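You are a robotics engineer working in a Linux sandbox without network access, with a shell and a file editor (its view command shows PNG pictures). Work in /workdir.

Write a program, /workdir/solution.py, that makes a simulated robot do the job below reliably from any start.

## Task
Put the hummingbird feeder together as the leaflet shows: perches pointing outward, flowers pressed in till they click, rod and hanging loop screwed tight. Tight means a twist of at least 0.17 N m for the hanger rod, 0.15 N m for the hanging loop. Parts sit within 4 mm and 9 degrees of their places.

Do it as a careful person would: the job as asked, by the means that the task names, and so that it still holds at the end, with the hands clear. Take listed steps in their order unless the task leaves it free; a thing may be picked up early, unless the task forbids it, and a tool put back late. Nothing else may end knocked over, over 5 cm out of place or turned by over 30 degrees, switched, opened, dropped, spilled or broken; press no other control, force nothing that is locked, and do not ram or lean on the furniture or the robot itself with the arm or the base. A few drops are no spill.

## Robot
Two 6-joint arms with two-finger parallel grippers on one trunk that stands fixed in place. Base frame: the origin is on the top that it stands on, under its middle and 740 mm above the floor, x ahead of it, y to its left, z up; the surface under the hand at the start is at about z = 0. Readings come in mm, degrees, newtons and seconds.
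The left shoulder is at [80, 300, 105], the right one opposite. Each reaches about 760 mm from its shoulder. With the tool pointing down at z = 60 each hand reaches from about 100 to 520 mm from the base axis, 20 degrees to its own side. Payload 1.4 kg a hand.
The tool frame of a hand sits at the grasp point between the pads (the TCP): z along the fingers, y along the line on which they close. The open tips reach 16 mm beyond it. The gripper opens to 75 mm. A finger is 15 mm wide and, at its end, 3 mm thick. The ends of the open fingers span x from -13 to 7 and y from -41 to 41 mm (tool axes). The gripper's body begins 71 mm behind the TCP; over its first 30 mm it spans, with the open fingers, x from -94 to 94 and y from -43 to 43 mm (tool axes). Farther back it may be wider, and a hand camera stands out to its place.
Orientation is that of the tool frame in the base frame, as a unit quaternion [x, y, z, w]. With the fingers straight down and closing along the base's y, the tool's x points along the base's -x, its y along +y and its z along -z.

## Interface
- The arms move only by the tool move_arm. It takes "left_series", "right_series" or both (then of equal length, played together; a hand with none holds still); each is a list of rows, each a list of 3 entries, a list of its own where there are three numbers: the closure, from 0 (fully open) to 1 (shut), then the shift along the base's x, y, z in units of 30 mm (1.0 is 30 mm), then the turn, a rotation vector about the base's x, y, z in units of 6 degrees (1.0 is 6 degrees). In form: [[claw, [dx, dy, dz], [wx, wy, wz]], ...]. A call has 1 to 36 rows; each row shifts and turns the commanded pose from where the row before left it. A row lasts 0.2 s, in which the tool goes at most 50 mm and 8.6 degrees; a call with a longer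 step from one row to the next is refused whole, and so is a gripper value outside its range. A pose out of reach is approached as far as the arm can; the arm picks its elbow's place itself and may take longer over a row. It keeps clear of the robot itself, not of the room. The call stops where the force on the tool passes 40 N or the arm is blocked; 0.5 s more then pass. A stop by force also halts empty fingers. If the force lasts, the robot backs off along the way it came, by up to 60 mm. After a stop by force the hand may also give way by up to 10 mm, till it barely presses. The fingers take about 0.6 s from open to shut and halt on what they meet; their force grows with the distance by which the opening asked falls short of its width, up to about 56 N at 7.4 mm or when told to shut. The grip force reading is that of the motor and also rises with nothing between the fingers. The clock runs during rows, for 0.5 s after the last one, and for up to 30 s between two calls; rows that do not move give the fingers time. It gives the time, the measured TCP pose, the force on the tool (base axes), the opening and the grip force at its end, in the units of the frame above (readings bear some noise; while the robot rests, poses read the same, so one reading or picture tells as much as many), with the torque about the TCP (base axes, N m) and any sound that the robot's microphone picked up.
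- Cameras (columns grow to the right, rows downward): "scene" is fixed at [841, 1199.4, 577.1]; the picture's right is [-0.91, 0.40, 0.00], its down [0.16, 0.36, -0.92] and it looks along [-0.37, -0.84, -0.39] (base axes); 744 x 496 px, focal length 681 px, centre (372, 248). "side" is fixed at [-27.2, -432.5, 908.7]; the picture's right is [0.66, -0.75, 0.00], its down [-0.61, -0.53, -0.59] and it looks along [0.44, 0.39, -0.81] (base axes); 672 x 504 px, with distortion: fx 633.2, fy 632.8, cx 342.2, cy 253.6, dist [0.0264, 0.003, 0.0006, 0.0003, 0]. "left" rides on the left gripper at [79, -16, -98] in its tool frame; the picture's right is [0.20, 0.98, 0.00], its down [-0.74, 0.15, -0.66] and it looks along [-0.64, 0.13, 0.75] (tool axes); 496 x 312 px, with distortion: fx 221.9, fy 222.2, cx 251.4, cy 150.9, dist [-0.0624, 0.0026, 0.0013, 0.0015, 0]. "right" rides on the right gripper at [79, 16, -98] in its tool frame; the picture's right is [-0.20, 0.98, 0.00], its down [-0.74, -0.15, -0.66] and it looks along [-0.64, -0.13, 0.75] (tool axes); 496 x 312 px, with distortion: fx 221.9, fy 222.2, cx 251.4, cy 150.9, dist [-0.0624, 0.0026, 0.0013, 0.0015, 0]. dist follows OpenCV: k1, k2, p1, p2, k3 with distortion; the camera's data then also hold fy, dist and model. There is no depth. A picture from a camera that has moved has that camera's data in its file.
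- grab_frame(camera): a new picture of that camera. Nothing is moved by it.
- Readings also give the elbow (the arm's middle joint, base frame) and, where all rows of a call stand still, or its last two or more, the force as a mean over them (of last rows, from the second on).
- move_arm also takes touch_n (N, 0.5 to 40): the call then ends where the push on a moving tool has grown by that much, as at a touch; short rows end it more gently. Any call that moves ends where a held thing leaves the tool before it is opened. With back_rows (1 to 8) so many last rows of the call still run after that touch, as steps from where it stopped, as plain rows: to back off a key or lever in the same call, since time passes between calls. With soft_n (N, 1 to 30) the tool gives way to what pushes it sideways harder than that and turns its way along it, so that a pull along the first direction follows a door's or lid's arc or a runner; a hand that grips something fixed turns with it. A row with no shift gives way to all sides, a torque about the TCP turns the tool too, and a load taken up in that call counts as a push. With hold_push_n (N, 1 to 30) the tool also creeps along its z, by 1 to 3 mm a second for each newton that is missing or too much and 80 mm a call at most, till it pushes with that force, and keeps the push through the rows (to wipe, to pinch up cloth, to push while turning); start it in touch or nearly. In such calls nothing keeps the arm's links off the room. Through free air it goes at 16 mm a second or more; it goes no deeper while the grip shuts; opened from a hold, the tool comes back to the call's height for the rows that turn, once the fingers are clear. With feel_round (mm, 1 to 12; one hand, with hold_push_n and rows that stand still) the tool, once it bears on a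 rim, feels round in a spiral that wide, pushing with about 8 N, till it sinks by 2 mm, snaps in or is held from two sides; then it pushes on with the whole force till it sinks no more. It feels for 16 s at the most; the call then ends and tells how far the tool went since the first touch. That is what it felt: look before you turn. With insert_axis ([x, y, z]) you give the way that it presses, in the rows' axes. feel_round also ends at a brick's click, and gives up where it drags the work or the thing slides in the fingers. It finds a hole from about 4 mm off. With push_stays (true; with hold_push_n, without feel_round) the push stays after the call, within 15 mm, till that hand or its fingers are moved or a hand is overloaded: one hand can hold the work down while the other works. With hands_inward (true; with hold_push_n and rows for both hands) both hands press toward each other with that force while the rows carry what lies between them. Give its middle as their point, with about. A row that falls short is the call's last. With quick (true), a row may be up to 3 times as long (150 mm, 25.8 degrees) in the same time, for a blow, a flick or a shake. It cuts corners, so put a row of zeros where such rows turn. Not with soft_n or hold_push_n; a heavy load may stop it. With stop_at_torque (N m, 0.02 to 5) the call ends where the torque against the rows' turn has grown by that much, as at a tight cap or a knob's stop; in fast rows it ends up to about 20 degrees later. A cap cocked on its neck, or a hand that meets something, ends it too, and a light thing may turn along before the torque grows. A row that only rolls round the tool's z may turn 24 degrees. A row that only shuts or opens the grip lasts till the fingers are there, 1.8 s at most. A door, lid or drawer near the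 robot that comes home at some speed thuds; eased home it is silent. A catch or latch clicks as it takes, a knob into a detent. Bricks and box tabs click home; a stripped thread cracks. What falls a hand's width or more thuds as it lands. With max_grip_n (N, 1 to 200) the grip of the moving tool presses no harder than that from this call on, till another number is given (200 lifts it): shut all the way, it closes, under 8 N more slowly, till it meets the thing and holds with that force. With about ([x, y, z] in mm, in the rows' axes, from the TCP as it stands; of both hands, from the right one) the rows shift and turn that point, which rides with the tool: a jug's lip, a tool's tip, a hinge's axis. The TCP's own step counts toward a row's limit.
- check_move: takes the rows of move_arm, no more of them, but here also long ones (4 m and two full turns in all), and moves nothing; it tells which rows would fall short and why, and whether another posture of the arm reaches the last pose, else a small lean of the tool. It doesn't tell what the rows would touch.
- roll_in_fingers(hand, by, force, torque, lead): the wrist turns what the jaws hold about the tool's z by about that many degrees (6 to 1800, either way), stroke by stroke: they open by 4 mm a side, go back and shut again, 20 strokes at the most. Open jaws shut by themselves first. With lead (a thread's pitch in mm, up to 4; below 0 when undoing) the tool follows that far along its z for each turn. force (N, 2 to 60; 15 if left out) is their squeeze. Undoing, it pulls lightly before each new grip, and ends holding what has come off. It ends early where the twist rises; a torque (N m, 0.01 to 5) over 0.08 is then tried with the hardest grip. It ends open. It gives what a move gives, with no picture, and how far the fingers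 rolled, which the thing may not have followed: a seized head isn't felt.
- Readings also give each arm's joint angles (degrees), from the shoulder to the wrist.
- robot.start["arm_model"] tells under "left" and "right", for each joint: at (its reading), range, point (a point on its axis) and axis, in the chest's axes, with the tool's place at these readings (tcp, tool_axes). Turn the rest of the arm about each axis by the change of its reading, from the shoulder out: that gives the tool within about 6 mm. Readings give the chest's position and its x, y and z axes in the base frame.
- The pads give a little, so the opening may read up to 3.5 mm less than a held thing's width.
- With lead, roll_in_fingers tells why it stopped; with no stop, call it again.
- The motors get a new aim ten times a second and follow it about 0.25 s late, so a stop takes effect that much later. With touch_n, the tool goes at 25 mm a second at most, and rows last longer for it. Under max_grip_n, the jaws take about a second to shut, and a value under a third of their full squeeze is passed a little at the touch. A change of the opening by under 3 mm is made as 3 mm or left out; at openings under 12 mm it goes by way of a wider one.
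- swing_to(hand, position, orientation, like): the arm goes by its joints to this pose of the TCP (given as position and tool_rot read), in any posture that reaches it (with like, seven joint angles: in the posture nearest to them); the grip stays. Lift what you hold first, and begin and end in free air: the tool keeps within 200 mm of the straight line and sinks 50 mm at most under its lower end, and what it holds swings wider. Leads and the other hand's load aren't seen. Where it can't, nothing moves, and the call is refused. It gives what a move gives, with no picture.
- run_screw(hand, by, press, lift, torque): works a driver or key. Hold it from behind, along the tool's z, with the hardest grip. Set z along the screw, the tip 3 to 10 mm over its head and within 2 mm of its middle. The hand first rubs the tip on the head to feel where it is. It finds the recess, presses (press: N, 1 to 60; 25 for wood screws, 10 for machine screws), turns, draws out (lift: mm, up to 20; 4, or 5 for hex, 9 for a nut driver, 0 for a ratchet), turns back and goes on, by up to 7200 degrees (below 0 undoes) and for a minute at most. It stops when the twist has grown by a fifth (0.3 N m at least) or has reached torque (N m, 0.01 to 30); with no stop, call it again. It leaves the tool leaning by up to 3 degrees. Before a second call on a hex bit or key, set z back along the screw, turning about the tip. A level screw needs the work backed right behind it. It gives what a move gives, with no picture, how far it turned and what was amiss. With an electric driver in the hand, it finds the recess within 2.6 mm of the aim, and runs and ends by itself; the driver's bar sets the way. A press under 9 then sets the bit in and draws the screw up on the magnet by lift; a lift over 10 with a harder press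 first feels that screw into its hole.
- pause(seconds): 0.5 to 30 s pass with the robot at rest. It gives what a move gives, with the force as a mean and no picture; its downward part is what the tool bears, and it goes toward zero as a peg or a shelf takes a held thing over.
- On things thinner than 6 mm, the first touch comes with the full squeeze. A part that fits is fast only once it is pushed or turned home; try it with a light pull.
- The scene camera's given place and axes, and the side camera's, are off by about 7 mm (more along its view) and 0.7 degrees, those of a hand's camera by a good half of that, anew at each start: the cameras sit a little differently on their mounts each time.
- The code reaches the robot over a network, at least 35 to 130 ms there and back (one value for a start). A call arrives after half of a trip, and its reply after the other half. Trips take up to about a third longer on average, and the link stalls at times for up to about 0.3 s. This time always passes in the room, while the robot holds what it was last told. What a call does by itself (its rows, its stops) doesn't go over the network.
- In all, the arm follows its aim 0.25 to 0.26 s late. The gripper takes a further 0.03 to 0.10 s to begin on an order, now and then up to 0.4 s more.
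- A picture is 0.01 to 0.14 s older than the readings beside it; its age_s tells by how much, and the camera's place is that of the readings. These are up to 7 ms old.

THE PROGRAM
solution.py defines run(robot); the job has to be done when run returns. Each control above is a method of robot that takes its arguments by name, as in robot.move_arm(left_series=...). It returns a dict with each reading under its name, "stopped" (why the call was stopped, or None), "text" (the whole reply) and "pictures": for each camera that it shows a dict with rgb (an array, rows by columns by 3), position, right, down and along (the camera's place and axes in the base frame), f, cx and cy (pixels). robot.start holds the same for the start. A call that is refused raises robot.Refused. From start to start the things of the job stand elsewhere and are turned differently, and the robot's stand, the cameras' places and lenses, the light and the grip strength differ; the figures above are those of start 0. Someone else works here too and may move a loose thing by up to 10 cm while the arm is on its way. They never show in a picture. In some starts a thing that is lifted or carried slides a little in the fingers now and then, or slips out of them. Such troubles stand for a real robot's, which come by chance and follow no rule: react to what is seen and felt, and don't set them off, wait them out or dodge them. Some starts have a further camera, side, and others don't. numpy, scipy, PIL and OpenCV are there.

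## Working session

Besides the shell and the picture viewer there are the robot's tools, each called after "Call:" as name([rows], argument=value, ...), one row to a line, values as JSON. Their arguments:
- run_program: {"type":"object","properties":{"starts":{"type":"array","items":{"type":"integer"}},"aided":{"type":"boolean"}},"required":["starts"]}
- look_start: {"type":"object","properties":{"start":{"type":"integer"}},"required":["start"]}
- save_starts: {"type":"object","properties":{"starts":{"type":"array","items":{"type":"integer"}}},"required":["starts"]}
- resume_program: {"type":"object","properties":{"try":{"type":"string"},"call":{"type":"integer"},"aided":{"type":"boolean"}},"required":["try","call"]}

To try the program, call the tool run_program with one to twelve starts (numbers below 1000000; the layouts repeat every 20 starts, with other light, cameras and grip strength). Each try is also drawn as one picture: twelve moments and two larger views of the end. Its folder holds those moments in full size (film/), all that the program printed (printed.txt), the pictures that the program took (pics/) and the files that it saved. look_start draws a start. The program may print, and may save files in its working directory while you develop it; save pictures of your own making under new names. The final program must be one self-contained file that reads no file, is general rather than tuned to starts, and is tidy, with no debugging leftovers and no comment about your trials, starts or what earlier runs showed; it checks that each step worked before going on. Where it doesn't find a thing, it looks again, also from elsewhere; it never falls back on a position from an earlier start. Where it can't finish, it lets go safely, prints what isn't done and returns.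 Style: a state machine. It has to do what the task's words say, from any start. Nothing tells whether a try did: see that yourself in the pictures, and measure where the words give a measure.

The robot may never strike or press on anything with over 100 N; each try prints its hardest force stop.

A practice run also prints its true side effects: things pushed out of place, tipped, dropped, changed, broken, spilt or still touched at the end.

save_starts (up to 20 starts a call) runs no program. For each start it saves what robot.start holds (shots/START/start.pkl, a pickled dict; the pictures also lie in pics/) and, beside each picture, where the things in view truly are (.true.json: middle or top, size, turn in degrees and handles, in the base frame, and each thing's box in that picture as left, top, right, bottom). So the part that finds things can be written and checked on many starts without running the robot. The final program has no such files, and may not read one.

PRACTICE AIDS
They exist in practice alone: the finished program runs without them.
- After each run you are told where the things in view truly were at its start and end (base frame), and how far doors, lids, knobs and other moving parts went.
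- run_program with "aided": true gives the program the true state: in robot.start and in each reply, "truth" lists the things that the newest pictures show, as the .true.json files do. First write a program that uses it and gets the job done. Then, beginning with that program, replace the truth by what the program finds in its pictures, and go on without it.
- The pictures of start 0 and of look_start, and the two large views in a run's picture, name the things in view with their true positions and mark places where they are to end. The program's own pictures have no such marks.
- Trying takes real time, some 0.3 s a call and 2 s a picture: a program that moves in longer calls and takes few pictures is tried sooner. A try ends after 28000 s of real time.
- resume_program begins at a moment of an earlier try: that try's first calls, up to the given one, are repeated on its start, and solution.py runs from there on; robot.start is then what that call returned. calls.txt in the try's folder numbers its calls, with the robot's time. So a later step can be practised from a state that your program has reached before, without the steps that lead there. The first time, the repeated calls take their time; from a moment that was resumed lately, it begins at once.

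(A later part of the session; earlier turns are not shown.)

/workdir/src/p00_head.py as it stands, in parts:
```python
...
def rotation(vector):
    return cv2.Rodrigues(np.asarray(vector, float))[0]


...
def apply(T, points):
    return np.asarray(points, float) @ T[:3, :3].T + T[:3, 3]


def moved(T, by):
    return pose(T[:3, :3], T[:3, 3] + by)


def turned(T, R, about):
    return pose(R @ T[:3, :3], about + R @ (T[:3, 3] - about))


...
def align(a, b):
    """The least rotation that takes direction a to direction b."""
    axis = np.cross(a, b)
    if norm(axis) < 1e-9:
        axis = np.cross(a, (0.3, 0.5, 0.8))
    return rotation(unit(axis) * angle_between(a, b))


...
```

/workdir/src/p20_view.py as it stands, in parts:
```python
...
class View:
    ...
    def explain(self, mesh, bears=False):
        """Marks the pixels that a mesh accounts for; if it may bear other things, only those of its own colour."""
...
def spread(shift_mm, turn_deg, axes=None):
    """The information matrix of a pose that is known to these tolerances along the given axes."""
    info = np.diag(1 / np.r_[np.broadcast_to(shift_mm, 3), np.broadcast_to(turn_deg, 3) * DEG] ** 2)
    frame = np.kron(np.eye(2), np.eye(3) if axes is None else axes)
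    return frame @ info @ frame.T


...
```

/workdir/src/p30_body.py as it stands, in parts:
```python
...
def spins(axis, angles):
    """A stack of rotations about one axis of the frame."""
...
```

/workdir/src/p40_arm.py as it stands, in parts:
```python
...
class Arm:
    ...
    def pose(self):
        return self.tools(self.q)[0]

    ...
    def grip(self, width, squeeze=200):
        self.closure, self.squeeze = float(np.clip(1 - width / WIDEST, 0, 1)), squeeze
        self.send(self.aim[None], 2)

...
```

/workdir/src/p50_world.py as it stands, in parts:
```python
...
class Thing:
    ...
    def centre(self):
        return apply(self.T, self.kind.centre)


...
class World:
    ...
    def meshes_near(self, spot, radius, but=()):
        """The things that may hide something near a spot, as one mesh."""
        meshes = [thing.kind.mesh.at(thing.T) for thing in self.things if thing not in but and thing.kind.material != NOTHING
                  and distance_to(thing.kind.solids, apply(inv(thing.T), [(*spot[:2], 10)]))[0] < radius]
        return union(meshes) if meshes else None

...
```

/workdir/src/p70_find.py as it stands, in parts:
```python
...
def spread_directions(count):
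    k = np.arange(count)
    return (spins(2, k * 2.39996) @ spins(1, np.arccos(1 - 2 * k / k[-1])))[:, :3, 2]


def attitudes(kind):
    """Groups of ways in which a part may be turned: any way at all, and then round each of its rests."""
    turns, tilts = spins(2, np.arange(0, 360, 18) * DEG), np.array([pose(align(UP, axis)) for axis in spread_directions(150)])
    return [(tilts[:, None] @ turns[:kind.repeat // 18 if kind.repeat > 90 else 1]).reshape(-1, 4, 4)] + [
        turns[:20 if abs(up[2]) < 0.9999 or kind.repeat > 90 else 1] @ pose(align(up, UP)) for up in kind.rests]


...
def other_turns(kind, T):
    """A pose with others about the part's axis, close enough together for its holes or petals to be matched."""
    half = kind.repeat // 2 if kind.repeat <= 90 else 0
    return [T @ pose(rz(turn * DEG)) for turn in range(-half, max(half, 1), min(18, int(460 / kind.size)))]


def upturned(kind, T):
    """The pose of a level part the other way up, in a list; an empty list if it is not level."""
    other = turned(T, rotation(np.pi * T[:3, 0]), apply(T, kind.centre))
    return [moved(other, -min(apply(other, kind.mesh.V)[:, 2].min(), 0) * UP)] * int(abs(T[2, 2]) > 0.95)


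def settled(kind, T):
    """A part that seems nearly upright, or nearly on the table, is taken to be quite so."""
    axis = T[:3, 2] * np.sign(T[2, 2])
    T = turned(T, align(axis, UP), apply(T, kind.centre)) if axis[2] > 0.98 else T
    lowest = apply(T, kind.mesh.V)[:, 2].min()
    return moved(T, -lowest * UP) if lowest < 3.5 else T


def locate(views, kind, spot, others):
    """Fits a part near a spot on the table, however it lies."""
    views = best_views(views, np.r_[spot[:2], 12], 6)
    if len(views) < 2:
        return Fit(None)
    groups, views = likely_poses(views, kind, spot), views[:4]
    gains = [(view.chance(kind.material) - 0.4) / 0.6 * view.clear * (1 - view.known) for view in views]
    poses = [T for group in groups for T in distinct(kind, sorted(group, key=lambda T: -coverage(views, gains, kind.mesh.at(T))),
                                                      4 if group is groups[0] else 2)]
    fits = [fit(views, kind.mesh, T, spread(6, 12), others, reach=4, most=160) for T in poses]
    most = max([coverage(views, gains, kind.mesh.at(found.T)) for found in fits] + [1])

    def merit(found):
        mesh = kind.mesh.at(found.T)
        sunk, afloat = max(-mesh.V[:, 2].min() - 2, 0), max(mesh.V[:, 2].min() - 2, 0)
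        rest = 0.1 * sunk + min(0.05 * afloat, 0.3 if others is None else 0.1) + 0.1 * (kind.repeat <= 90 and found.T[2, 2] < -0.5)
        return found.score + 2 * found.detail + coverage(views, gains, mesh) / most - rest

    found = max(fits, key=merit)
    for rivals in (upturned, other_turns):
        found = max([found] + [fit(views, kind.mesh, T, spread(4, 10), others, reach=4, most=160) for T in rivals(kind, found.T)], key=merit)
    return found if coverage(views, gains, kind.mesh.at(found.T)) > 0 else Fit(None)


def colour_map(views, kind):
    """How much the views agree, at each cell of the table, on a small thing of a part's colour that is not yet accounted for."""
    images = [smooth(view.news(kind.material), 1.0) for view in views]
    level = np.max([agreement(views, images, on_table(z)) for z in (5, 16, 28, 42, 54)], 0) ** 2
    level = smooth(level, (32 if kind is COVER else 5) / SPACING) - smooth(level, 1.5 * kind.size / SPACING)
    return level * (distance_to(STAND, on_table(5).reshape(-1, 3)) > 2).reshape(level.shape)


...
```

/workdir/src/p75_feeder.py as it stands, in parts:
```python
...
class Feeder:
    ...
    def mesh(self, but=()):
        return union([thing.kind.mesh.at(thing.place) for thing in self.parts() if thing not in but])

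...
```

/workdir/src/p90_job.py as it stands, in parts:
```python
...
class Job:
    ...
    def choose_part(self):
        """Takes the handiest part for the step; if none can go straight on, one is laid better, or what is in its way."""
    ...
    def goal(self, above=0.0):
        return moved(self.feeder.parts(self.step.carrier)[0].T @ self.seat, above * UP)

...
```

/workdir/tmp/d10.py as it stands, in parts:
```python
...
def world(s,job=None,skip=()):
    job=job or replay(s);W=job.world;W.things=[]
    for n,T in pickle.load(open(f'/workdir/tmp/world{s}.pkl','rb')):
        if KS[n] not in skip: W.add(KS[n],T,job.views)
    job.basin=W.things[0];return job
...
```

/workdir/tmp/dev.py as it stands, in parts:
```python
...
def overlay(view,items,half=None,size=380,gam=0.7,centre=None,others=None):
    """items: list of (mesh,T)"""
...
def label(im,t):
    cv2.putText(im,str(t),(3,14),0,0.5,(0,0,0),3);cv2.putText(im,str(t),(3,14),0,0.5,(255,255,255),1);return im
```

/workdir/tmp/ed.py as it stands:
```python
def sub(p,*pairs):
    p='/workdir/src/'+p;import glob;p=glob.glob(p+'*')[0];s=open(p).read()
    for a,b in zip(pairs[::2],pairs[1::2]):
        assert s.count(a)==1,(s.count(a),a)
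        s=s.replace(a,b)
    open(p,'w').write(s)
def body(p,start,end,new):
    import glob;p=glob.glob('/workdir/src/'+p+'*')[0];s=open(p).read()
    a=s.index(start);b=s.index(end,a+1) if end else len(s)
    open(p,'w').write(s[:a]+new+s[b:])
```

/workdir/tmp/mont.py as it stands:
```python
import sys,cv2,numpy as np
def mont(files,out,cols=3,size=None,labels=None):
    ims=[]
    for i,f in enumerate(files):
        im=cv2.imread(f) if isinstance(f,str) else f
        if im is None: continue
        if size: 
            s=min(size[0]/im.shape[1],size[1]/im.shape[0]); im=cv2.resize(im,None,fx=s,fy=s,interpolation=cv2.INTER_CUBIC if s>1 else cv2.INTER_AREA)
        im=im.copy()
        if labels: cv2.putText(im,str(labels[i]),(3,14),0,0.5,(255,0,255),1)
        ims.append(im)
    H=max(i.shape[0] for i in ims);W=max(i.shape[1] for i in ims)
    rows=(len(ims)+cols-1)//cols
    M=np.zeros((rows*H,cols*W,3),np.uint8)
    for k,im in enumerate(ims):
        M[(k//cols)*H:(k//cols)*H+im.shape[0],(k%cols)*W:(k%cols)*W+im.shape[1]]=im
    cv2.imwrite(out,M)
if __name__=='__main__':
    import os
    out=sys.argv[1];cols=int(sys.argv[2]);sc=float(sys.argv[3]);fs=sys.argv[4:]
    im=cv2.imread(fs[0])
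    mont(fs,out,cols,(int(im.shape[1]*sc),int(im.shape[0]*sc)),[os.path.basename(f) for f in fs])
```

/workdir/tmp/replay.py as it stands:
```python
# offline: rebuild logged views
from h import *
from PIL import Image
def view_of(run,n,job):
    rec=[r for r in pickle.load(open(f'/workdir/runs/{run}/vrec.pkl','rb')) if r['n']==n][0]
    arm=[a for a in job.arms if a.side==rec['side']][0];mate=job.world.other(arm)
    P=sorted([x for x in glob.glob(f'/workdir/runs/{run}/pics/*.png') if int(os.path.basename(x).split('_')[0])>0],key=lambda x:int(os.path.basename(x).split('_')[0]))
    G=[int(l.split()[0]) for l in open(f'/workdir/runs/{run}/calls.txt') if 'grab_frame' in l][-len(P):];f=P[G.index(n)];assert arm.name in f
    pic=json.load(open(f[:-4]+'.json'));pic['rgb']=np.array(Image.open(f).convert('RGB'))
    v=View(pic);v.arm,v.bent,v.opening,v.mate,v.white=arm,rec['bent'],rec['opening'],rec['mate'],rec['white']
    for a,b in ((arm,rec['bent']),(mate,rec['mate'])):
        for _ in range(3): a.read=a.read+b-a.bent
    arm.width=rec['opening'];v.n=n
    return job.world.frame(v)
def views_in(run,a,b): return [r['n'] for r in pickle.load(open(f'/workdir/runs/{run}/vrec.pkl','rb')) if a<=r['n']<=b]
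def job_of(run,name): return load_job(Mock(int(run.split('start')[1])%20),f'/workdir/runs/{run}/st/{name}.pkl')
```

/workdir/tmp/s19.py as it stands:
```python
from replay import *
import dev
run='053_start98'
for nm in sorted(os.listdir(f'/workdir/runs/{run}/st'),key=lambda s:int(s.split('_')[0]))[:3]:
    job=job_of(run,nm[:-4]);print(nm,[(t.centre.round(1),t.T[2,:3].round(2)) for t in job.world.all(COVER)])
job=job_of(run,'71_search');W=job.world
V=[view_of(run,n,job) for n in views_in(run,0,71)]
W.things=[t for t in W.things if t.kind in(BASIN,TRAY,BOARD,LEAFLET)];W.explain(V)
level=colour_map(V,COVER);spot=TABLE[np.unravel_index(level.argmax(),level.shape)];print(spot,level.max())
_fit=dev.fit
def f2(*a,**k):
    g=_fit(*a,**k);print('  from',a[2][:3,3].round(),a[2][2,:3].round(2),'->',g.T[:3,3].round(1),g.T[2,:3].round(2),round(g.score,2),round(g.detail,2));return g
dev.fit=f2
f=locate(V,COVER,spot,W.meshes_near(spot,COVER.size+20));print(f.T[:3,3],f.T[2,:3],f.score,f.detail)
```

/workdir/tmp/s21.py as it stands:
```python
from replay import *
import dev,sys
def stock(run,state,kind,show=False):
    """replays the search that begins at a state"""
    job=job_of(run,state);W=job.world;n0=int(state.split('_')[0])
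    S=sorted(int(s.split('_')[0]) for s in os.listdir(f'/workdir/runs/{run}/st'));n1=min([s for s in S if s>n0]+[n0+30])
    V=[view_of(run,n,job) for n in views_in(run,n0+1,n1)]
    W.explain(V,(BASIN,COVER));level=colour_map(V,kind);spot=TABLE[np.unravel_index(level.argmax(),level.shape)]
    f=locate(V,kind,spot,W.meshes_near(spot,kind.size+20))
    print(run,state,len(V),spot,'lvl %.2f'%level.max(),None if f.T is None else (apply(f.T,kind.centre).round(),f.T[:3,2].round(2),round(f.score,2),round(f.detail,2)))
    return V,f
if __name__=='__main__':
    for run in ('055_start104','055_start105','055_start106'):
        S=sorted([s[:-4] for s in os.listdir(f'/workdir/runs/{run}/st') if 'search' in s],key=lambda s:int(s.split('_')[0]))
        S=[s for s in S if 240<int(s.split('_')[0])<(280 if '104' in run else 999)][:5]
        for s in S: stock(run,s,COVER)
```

```bash
cd /workdir/tmp && cp -r ../src src_bak_055 && python - <<'E'
from ed import *
body('p70','def upturned(','def settled(','''def upturned(kind, T):
    """Poses of a flat part the other way up: turned over about its middle, and about its widest section."""
    V = kind.mesh.V
    waist = np.average(V[:, 2], weights=(V[:, :2] ** 2).sum(1))
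    others = [turned(T, rotation(np.pi * T[:3, 0]), apply(T, (0, 0, z))) for z in (kind.centre[2], waist) if kind.repeat <= 90]
    return [moved(other, -min(apply(other, V)[:, 2].min(), 0) * UP) for other in others]


''')
E
cat dev.py | head -20; timeout 550 python s21.py
```

```text
import sys,glob,pickle,time,json,os
sys.path.insert(0,'/workdir/tmp')
for _f in sorted(glob.glob('/workdir/src/p[0-9][0-9]_*.py')): exec(compile(open(_f).read(),_f,'exec'))
from mont import mont
np.set_printoptions(precision=2,suppress=True,linewidth=200)
def overlay(view,items,half=None,size=380,gam=0.7,centre=None,others=None):
    """items: list of (mesh,T)"""
    outs=[Outline(view,m,T,others,500) for m,T in items]
    px=np.vstack([o.pixel for o in outs])
    if centre is None: centre=(px.min(0)+px.max(0))/2 if len(px) else view.centre
    if half is None: half=(px.max(0)-px.min(0)).max()/2+8 if len(px) else 100
    s=size/2/half
    M=np.array([[s,0,(half-centre[0])*s],[0,s,(half-centre[1])*s]],float)
    im=cv2.warpAffine(np.ascontiguousarray(view.rgb[:,:,::-1]),M,(size,size),flags=cv2.INTER_CUBIC)
    im=(255*(np.clip(im,0,255)/255.)**gam).astype(np.uint8)
    for o in outs:
        for p,b in zip(o.pixel,o.border()):
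            q=(p-centre+half)*s
            cv2.circle(im,(int(q[0]*16),int(q[1]*16)),14,(255,0,255) if b else (255,255,0),-1,cv2.LINE_AA,4)
    return im
055_start104 255_search 3 [ 316. -176.] lvl 0.63 (array([ 312., -177.,   19.]), array([-0.19,  0.23, -0.96]), np.float64(0.93), np.float64(0.08))
055_start104 266_search 3 [ 312. -180.] lvl 0.63 (array([ 314., -180.,   32.]), array([ 0.18, -0.24,  0.96]), np.float64(0.94), np.float64(0.34))
055_start104 276_search 3 [ 320. -172.] lvl 0.63 (array([ 314., -180.,   32.]), array([ 0.18, -0.24,  0.95]), np.float64(0.98), np.float64(0.37))
055_start105 254_search 3 [  40. -112.] lvl 0.00 None
055_start105 279_search 3 [200. -20.] lvl 0.00 None
055_start105 333_search 3 [340.  24.] lvl 0.54 (array([341.,  13.,  45.]), array([ 0.01, -0.  ,  1.  ]), np.float64(0.98), np.float64(0.18))
055_start105 344_search 3 [340.   0.] lvl 0.52 (array([341.,  12.,  31.]), array([-0.01,  0.  , -1.  ]), np.float64(0.88), np.float64(0.06))
055_start105 354_search 3 [344.  12.] lvl 0.65 (array([341.,  13.,  45.]), array([ 0., -0.,  1.]), np.float64(0.94), np.float64(0.26))
055_start106 273_search 3 [308. -68.] lvl 0.61 (array([303., -67.,  33.]), array([-0.42,  0.23, -0.88]), np.float64(0.95), np.float64(0.12))
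055_start106 284_search 3 [304. -68.] lvl 0.61 (array([299., -59.,  15.]), array([-0.15,  0.15, -0.98]), np.float64(0.24), np.float64(-0.01))
055_start106 294_search 3 [316. -76.] lvl 0.56 (array([308., -71.,  45.]), array([ 0.42, -0.23,  0.88]), np.float64(0.99), np.float64(0.34))
055_start106 304_search 3 [300. -64.] lvl 0.59 (array([308., -70.,  45.]), array([ 0.43, -0.23,  0.88]), np.float64(0.94), np.float64(0.31))
055_start106 314_search 3 [308. -68.] lvl 0.60 (array([307., -67.,  41.]), array([ 0.36, -0.22,  0.91]), np.float64(0.37), np.float64(0.0))
```

```bash
cd /workdir/tmp && python - <<'E'
from ed import *
sub('p70','''    for rivals in (upturned, other_turns):
        found = max([found] + [fit(views, kind.mesh, T, spread(4, 10), others, reach=4, most=160) for T in rivals(kind, found.T)], key=merit)
''','''    rivals = [T for way_up in [found.T] + upturned(kind, found.T) for T in other_turns(kind, way_up)]
    found = max([found] + [fit(views, kind.mesh, T, spread(4, 10), others, reach=4, most=160) for T in rivals], key=merit)
''')
E
time timeout 550 python s21.py; timeout 200 python s19.py | tail -1
```

```text
055_start104 255_search 3 [ 316. -176.] lvl 0.63 (array([ 314., -180.,   32.]), array([ 0.19, -0.23,  0.96]), np.float64(0.95), np.float64(0.35))
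055_start104 266_search 3 [ 312. -180.] lvl 0.63 (array([ 314., -180.,   32.]), array([ 0.18, -0.24,  0.96]), np.float64(0.91), np.float64(0.34))
055_start104 276_search 3 [ 320. -172.] lvl 0.63 (array([ 314., -180.,   32.]), array([ 0.18, -0.24,  0.95]), np.float64(0.98), np.float64(0.37))
055_start105 254_search 3 [  40. -112.] lvl 0.00 None
055_start105 279_search 3 [200. -20.] lvl 0.00 None
055_start105 333_search 3 [340.  24.] lvl 0.54 (array([341.,  13.,  45.]), array([ 0.01, -0.  ,  1.  ]), np.float64(0.97), np.float64(0.19))
055_start105 344_search 3 [340.   0.] lvl 0.52 (array([341.,  12.,  31.]), array([-0.01,  0.  , -1.  ]), np.float64(0.88), np.float64(0.06))
055_start105 354_search 3 [344.  12.] lvl 0.65 (array([341.,  13.,  31.]), array([-0.  ,  0.01, -1.  ]), np.float64(0.92), np.float64(0.02))
055_start106 273_search 3 [308. -68.] lvl 0.61 (array([303., -67.,  33.]), array([-0.42,  0.23, -0.88]), np.float64(0.96), np.float64(0.12))
055_start106 284_search 3 [304. -68.] lvl 0.61 (array([299., -59.,  15.]), array([-0.15,  0.15, -0.98]), np.float64(0.24), np.float64(-0.01))
055_start106 294_search 3 [316. -76.] lvl 0.56 (array([308., -71.,  45.]), array([ 0.42, -0.23,  0.88]), np.float64(0.98), np.float64(0.34))
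055_start106 304_search 3 [300. -64.] lvl 0.59 (array([302., -67.,  33.]), array([-0.43,  0.23, -0.88]), np.float64(0.9), np.float64(0.04))
055_start106 314_search 3 [308. -68.] lvl 0.60 (array([303., -67.,  33.]), array([-0.42,  0.23, -0.88]), np.float64(0.81), np.float64(0.02))
[ 228.5  -402.33   -1.  ] [0.01 0.   1.  ] 0.9077417896802094 0.29476568891990773
real	0m21.640s
user	0m40.350s
sys	0m0.880s
```

```bash
cd /workdir/tmp && cat > s22.py <<'E'
from s21 import *
_fit=dev.fit
def f2(*a,**k):
    g=_fit(*a,**k);print('  from',apply(a[2],COVER.centre).round(),a[2][:3,2].round(2),'->',apply(g.T,COVER.centre).round(1),g.T[:3,2].round(2),round(g.score,2),round(g.detail,2));return g
dev.fit=f2
stock('055_start106','304_search',COVER)
E
python s22.py
```

```text
  from [300. -64.  20.] [-0.24  0.21 -0.95] -> [300.7 -66.3  26.9] [-0.35  0.21 -0.91] 0.36 -0.05
  from [306. -51.  10.] [0. 0. 1.] -> [304.9 -51.4  12.1] [0.06 0.   1.  ] 0.12 -0.02
  from [287. -51.  17.] [ 0.03 -0.28 -0.96] -> [289.3 -52.3  18.4] [ 0.06 -0.29 -0.96] 0.04 -0.03
  from [306. -77.  46.] [ 0.21 -0.45  0.87] -> [306.2 -75.4  46. ] [ 0.25 -0.44  0.86] 0.13 -0.02
  from [306. -51.  10.] [0. 0. 1.] -> [304.9 -51.4  12.1] [0.06 0.   1.  ] 0.12 -0.02
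  from [281. -51.  10.] [-0. -0. -1.] -> [281.7 -52.7  12.6] [ 0.01  0.04 -1.  ] 0.03 -0.02
  from [301. -66.  27.] [-0.35  0.21 -0.91] -> [301.8 -67.2  33.4] [-0.43  0.23 -0.87] 0.88 0.04
  from [301. -66.  27.] [-0.35  0.21 -0.91] -> [301.9 -67.   33.5] [-0.43  0.23 -0.87] 0.82 -0.01
  from [301. -66.  27.] [-0.35  0.21 -0.91] -> [301.8 -67.3  33.4] [-0.43  0.23 -0.88] 0.81 -0.0
  from [301. -66.  27.] [-0.35  0.21 -0.91] -> [301.8 -67.   33.4] [-0.43  0.23 -0.87] 0.8 -0.0
  from [301. -66.  27.] [-0.35  0.21 -0.91] -> [301.9 -67.1  33.3] [-0.43  0.23 -0.87] 0.69 -0.03
  from [301. -66.  27.] [-0.35  0.21 -0.91] -> [301.7 -67.2  33.3] [-0.43  0.23 -0.87] 0.77 -0.02
  from [301. -66.  27.] [-0.35  0.21 -0.91] -> [301.9 -67.1  33.4] [-0.43  0.23 -0.88] 0.88 0.03
  from [301. -66.  27.] [-0.35  0.21 -0.91] -> [301.8 -67.1  33.3] [-0.43  0.23 -0.87] 0.74 -0.03
  from [301. -66.  27.] [-0.35  0.21 -0.91] -> [301.9 -67.1  33.4] [-0.43  0.23 -0.88] 0.87 0.03
  from [301. -66.  27.] [-0.35  0.21 -0.91] -> [302.  -67.   33.5] [-0.43  0.23 -0.88] 0.9 0.04
  from [301. -66.  27.] [-0.35  0.21 -0.91] -> [301.9 -67.   33.5] [-0.43  0.23 -0.87] 0.77 -0.01
  from [301. -66.  27.] [-0.35  0.21 -0.91] -> [301.8 -67.2  33.4] [-0.43  0.23 -0.88] 0.84 0.04
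  from [301. -66.  27.] [-0.35  0.21 -0.91] -> [301.8 -67.2  33.3] [-0.43  0.23 -0.87] 0.8 0.0
  from [301. -66.  27.] [-0.35  0.21 -0.91] -> [302.  -67.1  33.5] [-0.43  0.23 -0.87] 0.76 -0.04
  from [301. -66.  27.] [-0.35  0.21 -0.91] -> [302.  -67.   33.6] [-0.43  0.23 -0.88] 0.89 0.05
  from [301. -66.  39.] [ 0.35 -0.21  0.91] -> [301.6 -65.7  39.6] [ 0.31 -0.23  0.92] 0.13 -0.03
  from [301. -66.  39.] [ 0.35 -0.21  0.91] -> [301.7 -66.8  40. ] [ 0.31 -0.21  0.93] 0.11 -0.03
  from [301. -66.  39.] [ 0.35 -0.21  0.91] -> [302.1 -66.3  40.9] [ 0.33 -0.2   0.92] 0.09 -0.04
  from [301. -66.  39.] [ 0.35 -0.21  0.91] -> [301.6 -66.5  40. ] [ 0.31 -0.19  0.93] 0.11 -0.03
  from [301. -66.  39.] [ 0.35 -0.21  0.91] -> [301.6 -66.5  39.9] [ 0.31 -0.22  0.93] 0.08 -0.03
  from [301. -66.  39.] [ 0.35 -0.21  0.91] -> [301.4 -65.4  40.5] [ 0.31 -0.22  0.92] 0.11 -0.03
  from [301. -66.  39.] [ 0.35 -0.21  0.91] -> [301.5 -66.1  40.4] [ 0.31 -0.21  0.93] 0.1 -0.03
  from [301. -66.  39.] [ 0.35 -0.21  0.91] -> [301.8 -66.8  40.7] [ 0.32 -0.23  0.92] 0.13 -0.01
  from [301. -66.  39.] [ 0.35 -0.21  0.91] -> [301.5 -66.7  40.2] [ 0.32 -0.21  0.92] 0.11 -0.02
  from [301. -66.  39.] [ 0.35 -0.21  0.91] -> [301.3 -66.8  40.8] [ 0.31 -0.21  0.93] 0.11 -0.03
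  from [301. -66.  39.] [ 0.35 -0.21  0.91] -> [301.3 -66.9  41.4] [ 0.32 -0.2   0.92] 0.12 -0.0
  from [301. -66.  39.] [ 0.35 -0.21  0.91] -> [301.3 -66.1  41.1] [ 0.32 -0.19  0.93] 0.1 -0.02
  from [301. -66.  39.] [ 0.35 -0.21  0.91] -> [301.7 -65.8  40.2] [ 0.31 -0.22  0.92] 0.11 -0.03
  from [301. -66.  39.] [ 0.35 -0.21  0.91] -> [301.8 -65.   40.2] [ 0.31 -0.21  0.93] 0.13 -0.02
  from [301. -66.  39.] [ 0.35 -0.21  0.91] -> [301.  -65.9  41.1] [ 0.32 -0.2   0.93] 0.1 -0.03
  from [305. -69.  39.] [ 0.35 -0.21  0.91] -> [305.7 -69.3  41.5] [ 0.37 -0.21  0.9 ] 0.29 -0.05
  from [305. -69.  39.] [ 0.35 -0.21  0.91] -> [305.9 -69.3  42.1] [ 0.38 -0.21  0.9 ] 0.3 -0.04
  from [305. -69.  39.] [ 0.35 -0.21  0.91] -> [306.3 -69.8  41.9] [ 0.38 -0.23  0.9 ] 0.3 -0.04
  from [305. -69.  39.] [ 0.35 -0.21  0.91] -> [306.  -69.5  41.7] [ 0.38 -0.22  0.9 ] 0.28 -0.04
  from [305. -69.  39.] [ 0.35 -0.21  0.91] -> [305.9 -69.4  42.6] [ 0.38 -0.22  0.9 ] 0.3 -0.04
  from [305. -69.  39.] [ 0.35 -0.21  0.91] -> [306.  -69.4  41.3] [ 0.37 -0.21  0.9 ] 0.3 -0.04
  from [305. -69.  39.] [ 0.35 -0.21  0.91] -> [306.  -69.7  41.3] [ 0.37 -0.23  0.9 ] 0.3 -0.03
  from [305. -69.  39.] [ 0.35 -0.21  0.91] -> [306.2 -69.9  41.9] [ 0.38 -0.23  0.9 ] 0.34 0.0
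  from [305. -69.  39.] [ 0.35 -0.21  0.91] -> [306.  -69.3  41.8] [ 0.38 -0.21  0.9 ] 0.33 -0.02
  from [305. -69.  39.] [ 0.35 -0.21  0.91] -> [306.3 -69.8  42.6] [ 0.38 -0.21  0.9 ] 0.43 0.03
  from [305. -69.  39.] [ 0.35 -0.21  0.91] -> [305.7 -69.2  41.9] [ 0.38 -0.21  0.9 ] 0.33 -0.0
  from [305. -69.  39.] [ 0.35 -0.21  0.91] -> [305.8 -69.3  41.1] [ 0.37 -0.21  0.91] 0.3 -0.02
  from [305. -69.  39.] [ 0.35 -0.21  0.91] -> [305.4 -69.6  40.1] [ 0.36 -0.23  0.9 ] 0.27 -0.03
  from [305. -69.  39.] [ 0.35 -0.21  0.91] -> [305.5 -69.4  40.7] [ 0.37 -0.22  0.9 ] 0.27 -0.03
  from [305. -69.  39.] [ 0.35 -0.21  0.91] -> [306.2 -70.   41.4] [ 0.38 -0.23  0.9 ] 0.29 -0.04
055_start106 304_search 3 [300. -64.] lvl 0.59 (array([302., -67.,  33.]), array([-0.43,  0.23, -0.88]), np.float64(0.9), np.float64(0.04))
```

```bash
cd /workdir/tmp && python - <<'E'
from ed import *
sub('p70','''    found = max(fits, key=merit)
    rivals = [T for way_up in [found.T] + upturned(kind, found.T) for T in other_turns(kind, way_up)]
    found = max([found] + [fit(views, kind.mesh, T, spread(4, 10), others, reach=4, most=160) for T in rivals], key=merit)
''','''    def best_of(found, ways_up):
        rivals = [fit(views, kind.mesh, T, spread(4, 10), others, reach=4, most=160) for way_up in ways_up for T in other_turns(kind, way_up)]
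        return max([found] + rivals, key=merit)

    found = max(fits, key=merit)
    found = best_of(found, [found.T])
    found = best_of(found, upturned(kind, found.T))
''')
E
time timeout 550 python s21.py; timeout 200 python s19.py | tail -1; cat s10.py; ls /workdir/runs/055_start106/st | sort -n | sed -n 30,50p
```

```text
055_start104 255_search 3 [ 316. -176.] lvl 0.63 (array([ 314., -180.,   32.]), array([ 0.19, -0.23,  0.96]), np.float64(0.95), np.float64(0.34))
055_start104 266_search 3 [ 312. -180.] lvl 0.63 (array([ 314., -180.,   32.]), array([ 0.18, -0.24,  0.96]), np.float64(0.93), np.float64(0.34))
055_start104 276_search 3 [ 320. -172.] lvl 0.63 (array([ 314., -180.,   32.]), array([ 0.18, -0.24,  0.95]), np.float64(0.97), np.float64(0.37))
055_start105 254_search 3 [  40. -112.] lvl 0.00 None
055_start105 279_search 3 [200. -20.] lvl 0.00 None
055_start105 333_search 3 [340.  24.] lvl 0.54 (array([341.,  13.,  45.]), array([ 0.01, -0.  ,  1.  ]), np.float64(0.98), np.float64(0.17))
055_start105 344_search 3 [340.   0.] lvl 0.52 (array([341.,  12.,  45.]), array([ 0.01, -0.  ,  1.  ]), np.float64(0.93), np.float64(0.27))
055_start105 354_search 3 [344.  12.] lvl 0.65 (array([341.,  13.,  45.]), array([-0., -0.,  1.]), np.float64(0.95), np.float64(0.26))
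055_start106 273_search 3 [308. -68.] lvl 0.61 (array([303., -67.,  33.]), array([-0.42,  0.23, -0.88]), np.float64(0.94), np.float64(0.12))
055_start106 284_search 3 [304. -68.] lvl 0.61 (array([301., -60.,  26.]), array([ 0.11, -0.17,  0.98]), np.float64(0.2), np.float64(-0.0))
055_start106 294_search 3 [316. -76.] lvl 0.56 (array([308., -71.,  45.]), array([ 0.42, -0.23,  0.88]), np.float64(0.97), np.float64(0.34))
055_start106 304_search 3 [300. -64.] lvl 0.59 (array([308., -70.,  45.]), array([ 0.43, -0.23,  0.88]), np.float64(0.94), np.float64(0.3))
055_start106 314_search 3 [308. -68.] lvl 0.60 (array([309., -70.,  45.]), array([ 0.42, -0.23,  0.88]), np.float64(0.97), np.float64(0.38))
[ 228.5  -402.33   -1.  ] [0.01 0.   1.  ] 0.9077417896802094 0.29476568891990773
from replay import *
for a in sys.argv[1:]:
    run,name=a.split(':');job=job_of(run,name);t=time.time()
    job.choose_part();m=job.move
    print(a,m.thing.kind.name,m.thing.centre.round(),m.thing.T[2,:3].round(2),m.arm.name,'mount' if m.mounts else 'lay','w',m.grip.width,'cost %.1f'%m.cost,'tilts %d %d'%tuple(np.arccos(-(T@m.tool)[2,2])/DEG for T in (m.thing.T,m.goal)),'to',m.goal[:3,3].round(),'up',m.goal[2,:3].round(2),'q',(m.arm.reach(m.thing.T@m.tool)/DEG).round(),'%.1fs'%(time.time()-t))
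211_search.pkl
218_approach.pkl
218_choose_part.pkl
221_grasp.pkl
228_line_up.pkl
231_enter.pkl
246_push_home.pkl
253_check_part.pkl
254_approach.pkl
254_choose_part.pkl
257_grasp.pkl
264_line_up.pkl
268_recover.pkl
273_search.pkl
280_choose_part.pkl
280_recover.pkl
284_search.pkl
290_choose_part.pkl
290_recover.pkl
294_search.pkl
300_choose_part.pkl
real	0m19.212s
user	0m35.949s
sys	0m0.927s
```

```bash
cd /workdir/tmp && cat > s23.py <<'E'
from s21 import *
V,f=stock('055_start106','294_search',COVER)
job=job_of('055_start106','300_choose_part');c=job.world.all(COVER)[0];c.T=f.T
def show(job):
    try: job.choose_part()
    except Trouble as e: print(e);return
    m=job.move
    print(m.thing.kind.name,m.thing.centre.round(),m.thing.T[2,:3].round(2),m.arm.name,'mount' if m.mounts else 'lay','w',m.grip.width,'cost %.1f'%m.cost,'tilts %d %d'%tuple(np.arccos(-(T@m.tool)[2,2])/DEG for T in (m.thing.T,m.goal)),'to',m.goal[:3,3].round())
show(job)
job=job_of('055_start103','575_choose_part');r=job.world.all(ROD)[0];print(r.centre,r.T[:3,2]);
for hd in (18,198):
    job=job_of('055_start103','575_choose_part');r=job.world.all(ROD)[0]
    R=rz(hd*DEG)@ry(93*DEG);r.T=pose(R,np.array([95,-37,10])-R@ROD.centre);show(job)
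E
python s23.py; grep -n "rod" ../runs/055_start103/printed.txt | tail -5; ls ../runs/055_start103 ../runs/055_start103/film
```

```text
055_start106 294_search 3 [316. -76.] lvl 0.56 (array([308., -71.,  45.]), array([ 0.42, -0.23,  0.88]), np.float64(0.97), np.float64(0.34))
cover [308. -71.  45.] [0.32 0.36 0.88] right mount w 33.5 cost 1.8 tilts 8 22 to [236. -30.  34.]
[ 94.01 -37.39  10.2 ] [ 0.31 -0.95 -0.05]
there is no way to take the rod
rod [ 95. -37.  10.] [-1.    0.   -0.05] left lay w 24.2 cost 30.4 tilts 18 39 to [174.  99.   9.]
21:choose_part: there is no way to take the rod
22:choose_part: there is no way to take the rod
23:choose_part: there is no way to take the rod
24:choose_part: there is no way to take the rod
25:not done: rod, moat, loop
../runs/055_start103:
calls.txt
film
film.png
log.txt
m0.png
m1.png
m2.png
pics
printed.txt
solution.py
st
tiles.pkl
vrec.pkl

../runs/055_start103/film:
00_0s.png
01_48s.png
02_103s.png
03_160s.png
04_260s.png
05_352s.png
06_546s.png
07_758s.png
08_940s.png
09_1103s.png
10_1343s.png
11_1515s.png
```

```bash
cd /workdir/tmp && cat > s24.py <<'E'
from s21 import *
ims=[]
for run,a,b,k in (('055_start103',553,620,3),('055_start101',564,708,5)):
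    S=sorted([s[:-4] for s in os.listdir(f'/workdir/runs/{run}/st') if 'search' in s and a<int(s.split('_')[0])<b],key=lambda s:int(s.split('_')[0]))
    for i,s in enumerate(S):
        print(job_of(run,s).leads)
        V,f=stock(run,s,ROD)
        if i<k and len(V)<=4: ims+=[label(overlay(v,[(ROD.mesh,f.T if f.T is not None else np.eye(4))],size=260,half=155,centre=v.centre),'%s %d'%(run[-3:],v.n)) for v in V[:3]]
mont(ims,'o.png',6)
E
python s24.py; grep -n "truth\|LETGO" ../runs/055_start101/log.txt | tail -12 | cut -c1-200
```

```text
[array([335.01, -45.28, 180.35])]
055_start103 562_search 3 [100. -56.] lvl 0.50 (array([115., -42.,  25.]), array([-0.21, -0.86, -0.47]), np.float64(0.59), np.float64(0.0))
[array([100., -56.])]
055_start103 569_search 3 [80.  4.] lvl 0.78 (array([ 92., -33.,  12.]), array([ 0.32, -0.95, -0.06]), np.float64(0.54), np.float64(-0.0))
[array([ 94.01, -37.39,  10.2 ])]
055_start103 579_search 3 [80.  4.] lvl 0.73 (array([ 93., -33.,  11.]), array([ 0.31, -0.95, -0.05]), np.float64(0.59), np.float64(0.01))
[array([ 94.72, -37.59,  10.24])]
055_start103 591_search 3 [80.  4.] lvl 0.78 (array([ 93., -33.,  11.]), array([ 0.31, -0.95, -0.05]), np.float64(0.52), np.float64(0.0))
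[array([ 95.13, -38.55,  10.48])]
055_start103 601_search 3 [84.  4.] lvl 0.74 (array([ 93., -31.,  11.]), array([ 0.32, -0.95, -0.06]), np.float64(0.41), np.float64(-0.01))
[array([ 95.11, -37.34,  10.15])]
055_start103 611_search 3 [80.  4.] lvl 0.72 (array([ 92., -30.,  11.]), array([ 0.32, -0.95, -0.05]), np.float64(0.51), np.float64(-0.01))
[array([ 465.25, -309.45,  138.52])]
055_start101 575_search 3 [ 464. -312.] lvl 0.78 (array([ 460., -328.,   68.]), array([-0.15, -0.35,  0.92]), np.float64(0.34), np.float64(-0.0))
[array([ 464., -312.])]
055_start101 582_search 3 [ 468. -312.] lvl 0.77 (array([ 441., -348.,   38.]), array([-0.56, -0.78,  0.29]), np.float64(0.33), np.float64(-0.02))
[array([ 468., -312.])]
055_start101 588_search 12 [ 464. -308.] lvl 0.74 (array([ 454., -315.,   61.]), array([-0.33, -0.06,  0.94]), np.float64(0.32), np.float64(-0.01))
[array([ 468., -312.])]
055_start101 617_search 3 [ 468. -312.] lvl 0.73 (array([ 480., -335.,   60.]), array([ 0.23, -0.5 ,  0.84]), np.float64(0.26), np.float64(0.0))
[array([ 468., -312.])]
055_start101 623_search 3 [ 472. -316.] lvl 0.73 (array([ 481., -338.,   63.]), array([ 0.21, -0.52,  0.83]), np.float64(0.88), np.float64(0.06))
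[array([ 468., -312.])]
055_start101 629_search 12 [ 472. -316.] lvl 0.70 (array([ 480., -337.,   65.]), array([ 0.21, -0.52,  0.83]), np.float64(0.95), np.float64(0.09))
[array([ 468., -312.])]
055_start101 657_search 3 [ 472. -312.] lvl 0.69 (array([ 480., -338.,   64.]), array([ 0.21, -0.52,  0.83]), np.float64(0.89), np.float64(0.06))
[array([ 468., -312.])]
055_start101 663_search 3 [ 476. -316.] lvl 0.74 (array([ 481., -338.,   63.]), array([ 0.21, -0.53,  0.82]), np.float64(0.71), np.float64(0.03))
[array([ 468., -312.])]
055_start101 669_search 12 [ 472. -316.] lvl 0.65 (array([ 480., -339.,   65.]), array([ 0.2 , -0.52,  0.83]), np.float64(0.94), np.float64(0.06))
[array([ 472., -316.])]
055_start101 696_search 3 [ 472. -316.] lvl 0.73 (array([ 480., -338.,   64.]), array([ 0.21, -0.52,  0.83]), np.float64(0.89), np.float64(0.06))
[array([ 472., -316.])]
055_start101 702_search 3 [ 472. -316.] lvl 0.74 (array([ 480., -336.,   61.]), array([ 0.21, -0.51,  0.84]), np.float64(0.57), np.float64(0.01))
868:  truth [251.0, -28.0, 107.0] 16.0 0 mine [250.9 -28.6 108.2] rod-basin 280 loop-rod 252 basin 96
924:  truth [251.0, -29.0, 139.0] -175.0 0 mine [249.7 -28.8 139.2] 
943:  truth [324.0, -260.0, 8.0] -37.0 101 mine [ 321.8 -261.3    8.2] 
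996:  truth [251.0, -28.0, 177.0] -137.0 0 mine [250.2 -28.  177.7] 
1007:  truth [250.0, -28.0, 177.0] 170.0 0 mine [250.6 -28.  177.6] rod-basin 280 loop-rod 154 basin 96
1014:  truth [252.0, -28.0, 176.0] -10.0 0 mine [250.4 -28.  176.9] rod-basin 280 loop-rod 334 basin 96
1021:  truth [250.0, -28.0, 176.0] 170.0 0 mine [250.7 -27.6 176.6] rod-basin 280 loop-rod 154 basin 96
1028:  truth [252.0, -28.0, 175.0] -10.0 0 mine [250.5 -27.5 175.9] rod-basin 280 loop-rod 334 basin 96
1035:  truth [250.0, -28.0, 175.0] 170.0 0 mine [250.4 -27.6 175.2] rod-basin 280 loop-rod 154 basin 96
1042:  truth [252.0, -28.0, 174.0] -11.0 0 mine [250.6 -27.4 175. ] rod-basin 280 loop-rod 333 basin 96
1051:  truth [250.0, -29.0, 174.0] -159.0 0 mine [250.2 -28.7 175.4] rod-basin 280 loop-rod 185 basin 96
1068:  truth [250.0, -28.0, 174.0] 174.0 0 mine [250.  -27.8 174.8] rod-basin 269 loop-rod 169 basin 96
```

View /workdir/tmp/o.png

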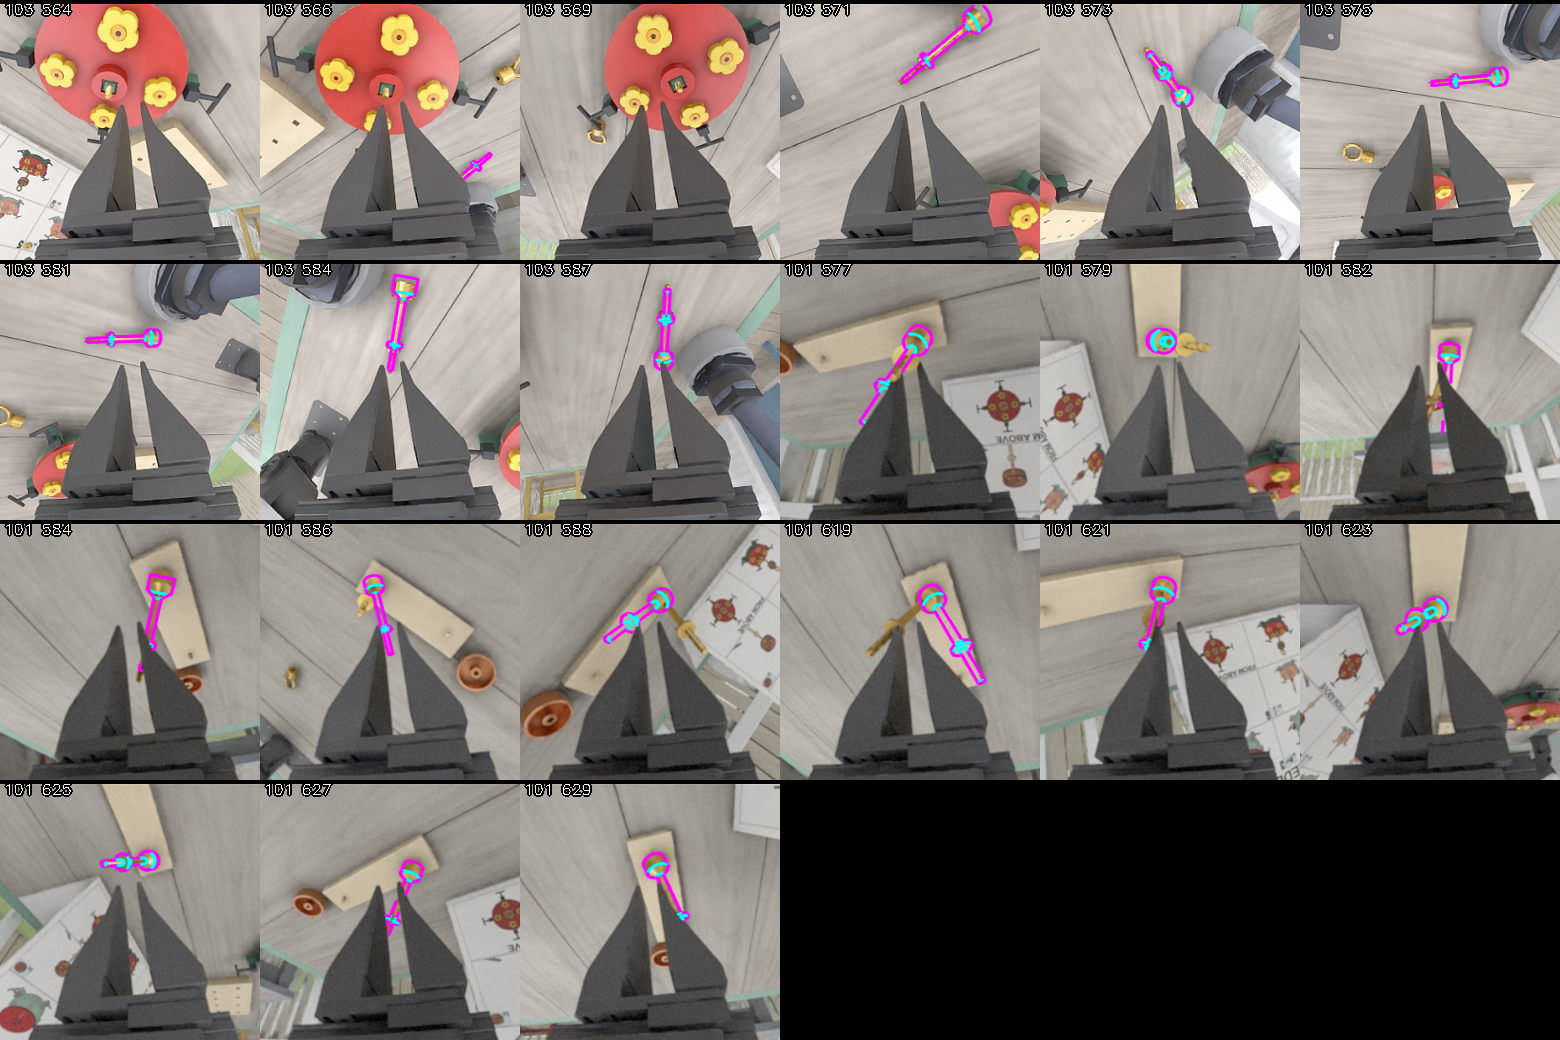

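```bash
cd /workdir/tmp && python - <<'E'
from ed import *
sub('p70','''    turns, tilts = spins(2, np.arange(0, 360, 18) * DEG), np.array([pose(align(UP, axis)) for axis in spread_directions(150)])
''','''    turns = spins(2, np.arange(0, 360, 18) * DEG)
    tilts = np.array([pose(align(UP, axis)) for axis in spread_directions(150 if kind.repeat > 90 else 1200)])
''')
E
cat > s25.py <<'E'
from replay import *
import dev
def series(run,a,b,kind):
    S=sorted([s[:-4] for s in os.listdir(f'/workdir/runs/{run}/st') if 'search' in s and a<int(s.split('_')[0])<b],key=lambda s:int(s.split('_')[0]))
    N=sorted(int(s.split('_')[0]) for s in os.listdir(f'/workdir/runs/{run}/st'));V=[]
    for s in S:
        job=job_of(run,s);W=job.world;n0=int(s.split('_')[0]);n1=min([k for k in N if k>n0]+[n0+30])
        new=[view_of(run,n,job) for n in views_in(run,n0+1,n1)];W.explain(new,(BASIN,COVER));V+=new;t=time.time()
        level=colour_map(V,kind);spot=TABLE[np.unravel_index(level.argmax(),level.shape)]
        f=locate(V,kind,spot,W.meshes_near(spot,kind.size+20))
        print(run,s,len(V),spot,'lvl %.2f'%level.max(),None if f.T is None else (apply(f.T,kind.centre).round(),f.T[:3,2].round(2),float(round(f.score,2)),float(round(f.detail,2))),'%.1fs'%(time.time()-t))
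if __name__=='__main__':
    series('055_start101',564,660,ROD);series('055_start101',511,560,ROD);series('055_start103',553,575,ROD);series('055_start102',400,900,ROD)
E
python s25.py; python s21.py
```

```text
055_start101 575_search 3 [ 464. -312.] lvl 0.78 (array([ 449., -324.,   62.]), array([-0.4 , -0.29,  0.87]), 0.32, 0.02) 0.5s
055_start101 582_search 6 [ 468. -312.] lvl 0.79 (array([ 454., -321.,   55.]), array([-0.38, -0.3 ,  0.87]), 0.25, -0.03) 0.7s
055_start101 588_search 18 [ 468. -312.] lvl 0.78 (array([ 454., -321.,   55.]), array([-0.38, -0.3 ,  0.87]), 0.25, -0.03) 1.0s
055_start101 617_search 21 [ 468. -312.] lvl 0.78 (array([ 477., -336.,   55.]), array([ 0.2 , -0.55,  0.81]), 0.13, -0.01) 1.0s
055_start101 623_search 24 [ 468. -312.] lvl 0.76 (array([ 477., -336.,   55.]), array([ 0.2 , -0.55,  0.81]), 0.13, -0.01) 1.1s
055_start101 629_search 36 [ 468. -312.] lvl 0.76 (array([ 477., -336.,   55.]), array([ 0.2 , -0.55,  0.81]), 0.13, -0.01) 1.4s
055_start101 657_search 39 [ 468. -312.] lvl 0.75 (array([ 477., -336.,   55.]), array([ 0.2 , -0.55,  0.81]), 0.13, -0.01) 1.4s
055_start101 520_search 3 [ 468. -312.] lvl 0.76 (array([ 472., -323.,   55.]), array([ 0.06, -0.32,  0.95]), 0.43, 0.0) 0.5s
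055_start101 526_search 6 [ 472. -312.] lvl 0.76 (array([ 472., -323.,   56.]), array([ 0.05, -0.32,  0.95]), 0.41, -0.0) 0.6s
055_start101 532_search 18 [ 468. -308.] lvl 0.74 (array([ 470., -310.,   65.]), array([-0., -0.,  1.]), 0.59, 0.01) 0.9s
055_start103 562_search 3 [100. -56.] lvl 0.50 (array([115., -36.,  29.]), array([ 0.72, -0.49,  0.49]), 0.49, -0.04) 0.4s
055_start103 569_search 6 [80.  4.] lvl 0.78 (array([ 92., -33.,  13.]), array([ 0.32, -0.95, -0.06]), 0.52, -0.01) 0.5s
055_start102 419_search 3 [ 252. -168.] lvl 0.84 (array([ 266., -179.,   56.]), array([ 0.3 , -0.24,  0.92]), 0.2, -0.02) 0.5s
055_start102 489_search 6 [420. -52.] lvl 0.42 (array([455., -31.,  11.]), array([ 0.84,  0.55, -0.04]), 0.66, 0.04) 0.5s
055_start102 518_search 9 [492. 348.] lvl 0.74 (array([525., 359.,   9.]), array([ 0.94,  0.33, -0.03]), 0.45, -0.02) 0.6s
055_start102 540_search 12 [108. 168.] lvl 0.74 (array([146., 143.,  10.]), array([ 0.85, -0.52, -0.04]), 0.93, 0.06) 0.7s
055_start102 566_search 15 [492. 348.] lvl 0.74 (array([525., 359.,   9.]), array([ 0.94,  0.33, -0.03]), 0.45, -0.02) 0.7s
055_start102 612_search 18 [492. 348.] lvl 0.74 (array([525., 359.,   9.]), array([ 0.94,  0.33, -0.03]), 0.45, -0.02) 0.8s
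055_start102 640_search 21 [492. 348.] lvl 0.74 (array([525., 359.,   9.]), array([ 0.94,  0.33, -0.03]), 0.45, -0.02) 0.9s
055_start104 255_search 3 [ 316. -176.] lvl 0.63 (array([ 314., -180.,   32.]), array([ 0.19, -0.23,  0.96]), np.float64(0.96), np.float64(0.34))
055_start104 266_search 3 [ 312. -180.] lvl 0.63 (array([ 314., -180.,   32.]), array([ 0.18, -0.24,  0.96]), np.float64(0.92), np.float64(0.33))
055_start104 276_search 3 [ 320. -172.] lvl 0.63 (array([ 314., -180.,   32.]), array([ 0.18, -0.24,  0.95]), np.float64(0.97), np.float64(0.37))
055_start105 254_search 3 [  40. -112.] lvl 0.00 None
055_start105 279_search 3 [200. -20.] lvl 0.00 None
055_start105 333_search 3 [340.  24.] lvl 0.54 (array([345.,  12.,  23.]), array([ 0.07,  0.02, -1.  ]), np.float64(0.61), np.float64(-0.02))
055_start105 344_search 3 [340.   0.] lvl 0.52 (array([341.,  12.,  45.]), array([ 0.01, -0.  ,  1.  ]), np.float64(0.93), np.float64(0.27))
055_start105 354_search 3 [344.  12.] lvl 0.65 (array([350.,   7.,  13.]), array([ 0.14,  0.01, -0.99]), np.float64(0.52), np.float64(0.0))
055_start106 273_search 3 [308. -68.] lvl 0.61 (array([304., -66.,  32.]), array([ 0.24, -0.21,  0.95]), np.float64(0.21), np.float64(-0.0))
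055_start106 284_search 3 [304. -68.] lvl 0.61 (array([309., -70.,  45.]), array([ 0.42, -0.23,  0.87]), np.float64(0.98), np.float64(0.4))
055_start106 294_search 3 [316. -76.] lvl 0.56 (array([302., -67.,  33.]), array([-0.43,  0.23, -0.87]), np.float64(0.93), np.float64(0.12))
055_start106 304_search 3 [300. -64.] lvl 0.59 (array([301., -67.,  31.]), array([-0.4 ,  0.21, -0.89]), np.float64(0.43), np.float64(-0.06))
055_start106 314_search 3 [308. -68.] lvl 0.60 (array([309., -70.,  45.]), array([ 0.42, -0.23,  0.88]), np.float64(0.97), np.float64(0.38))
```

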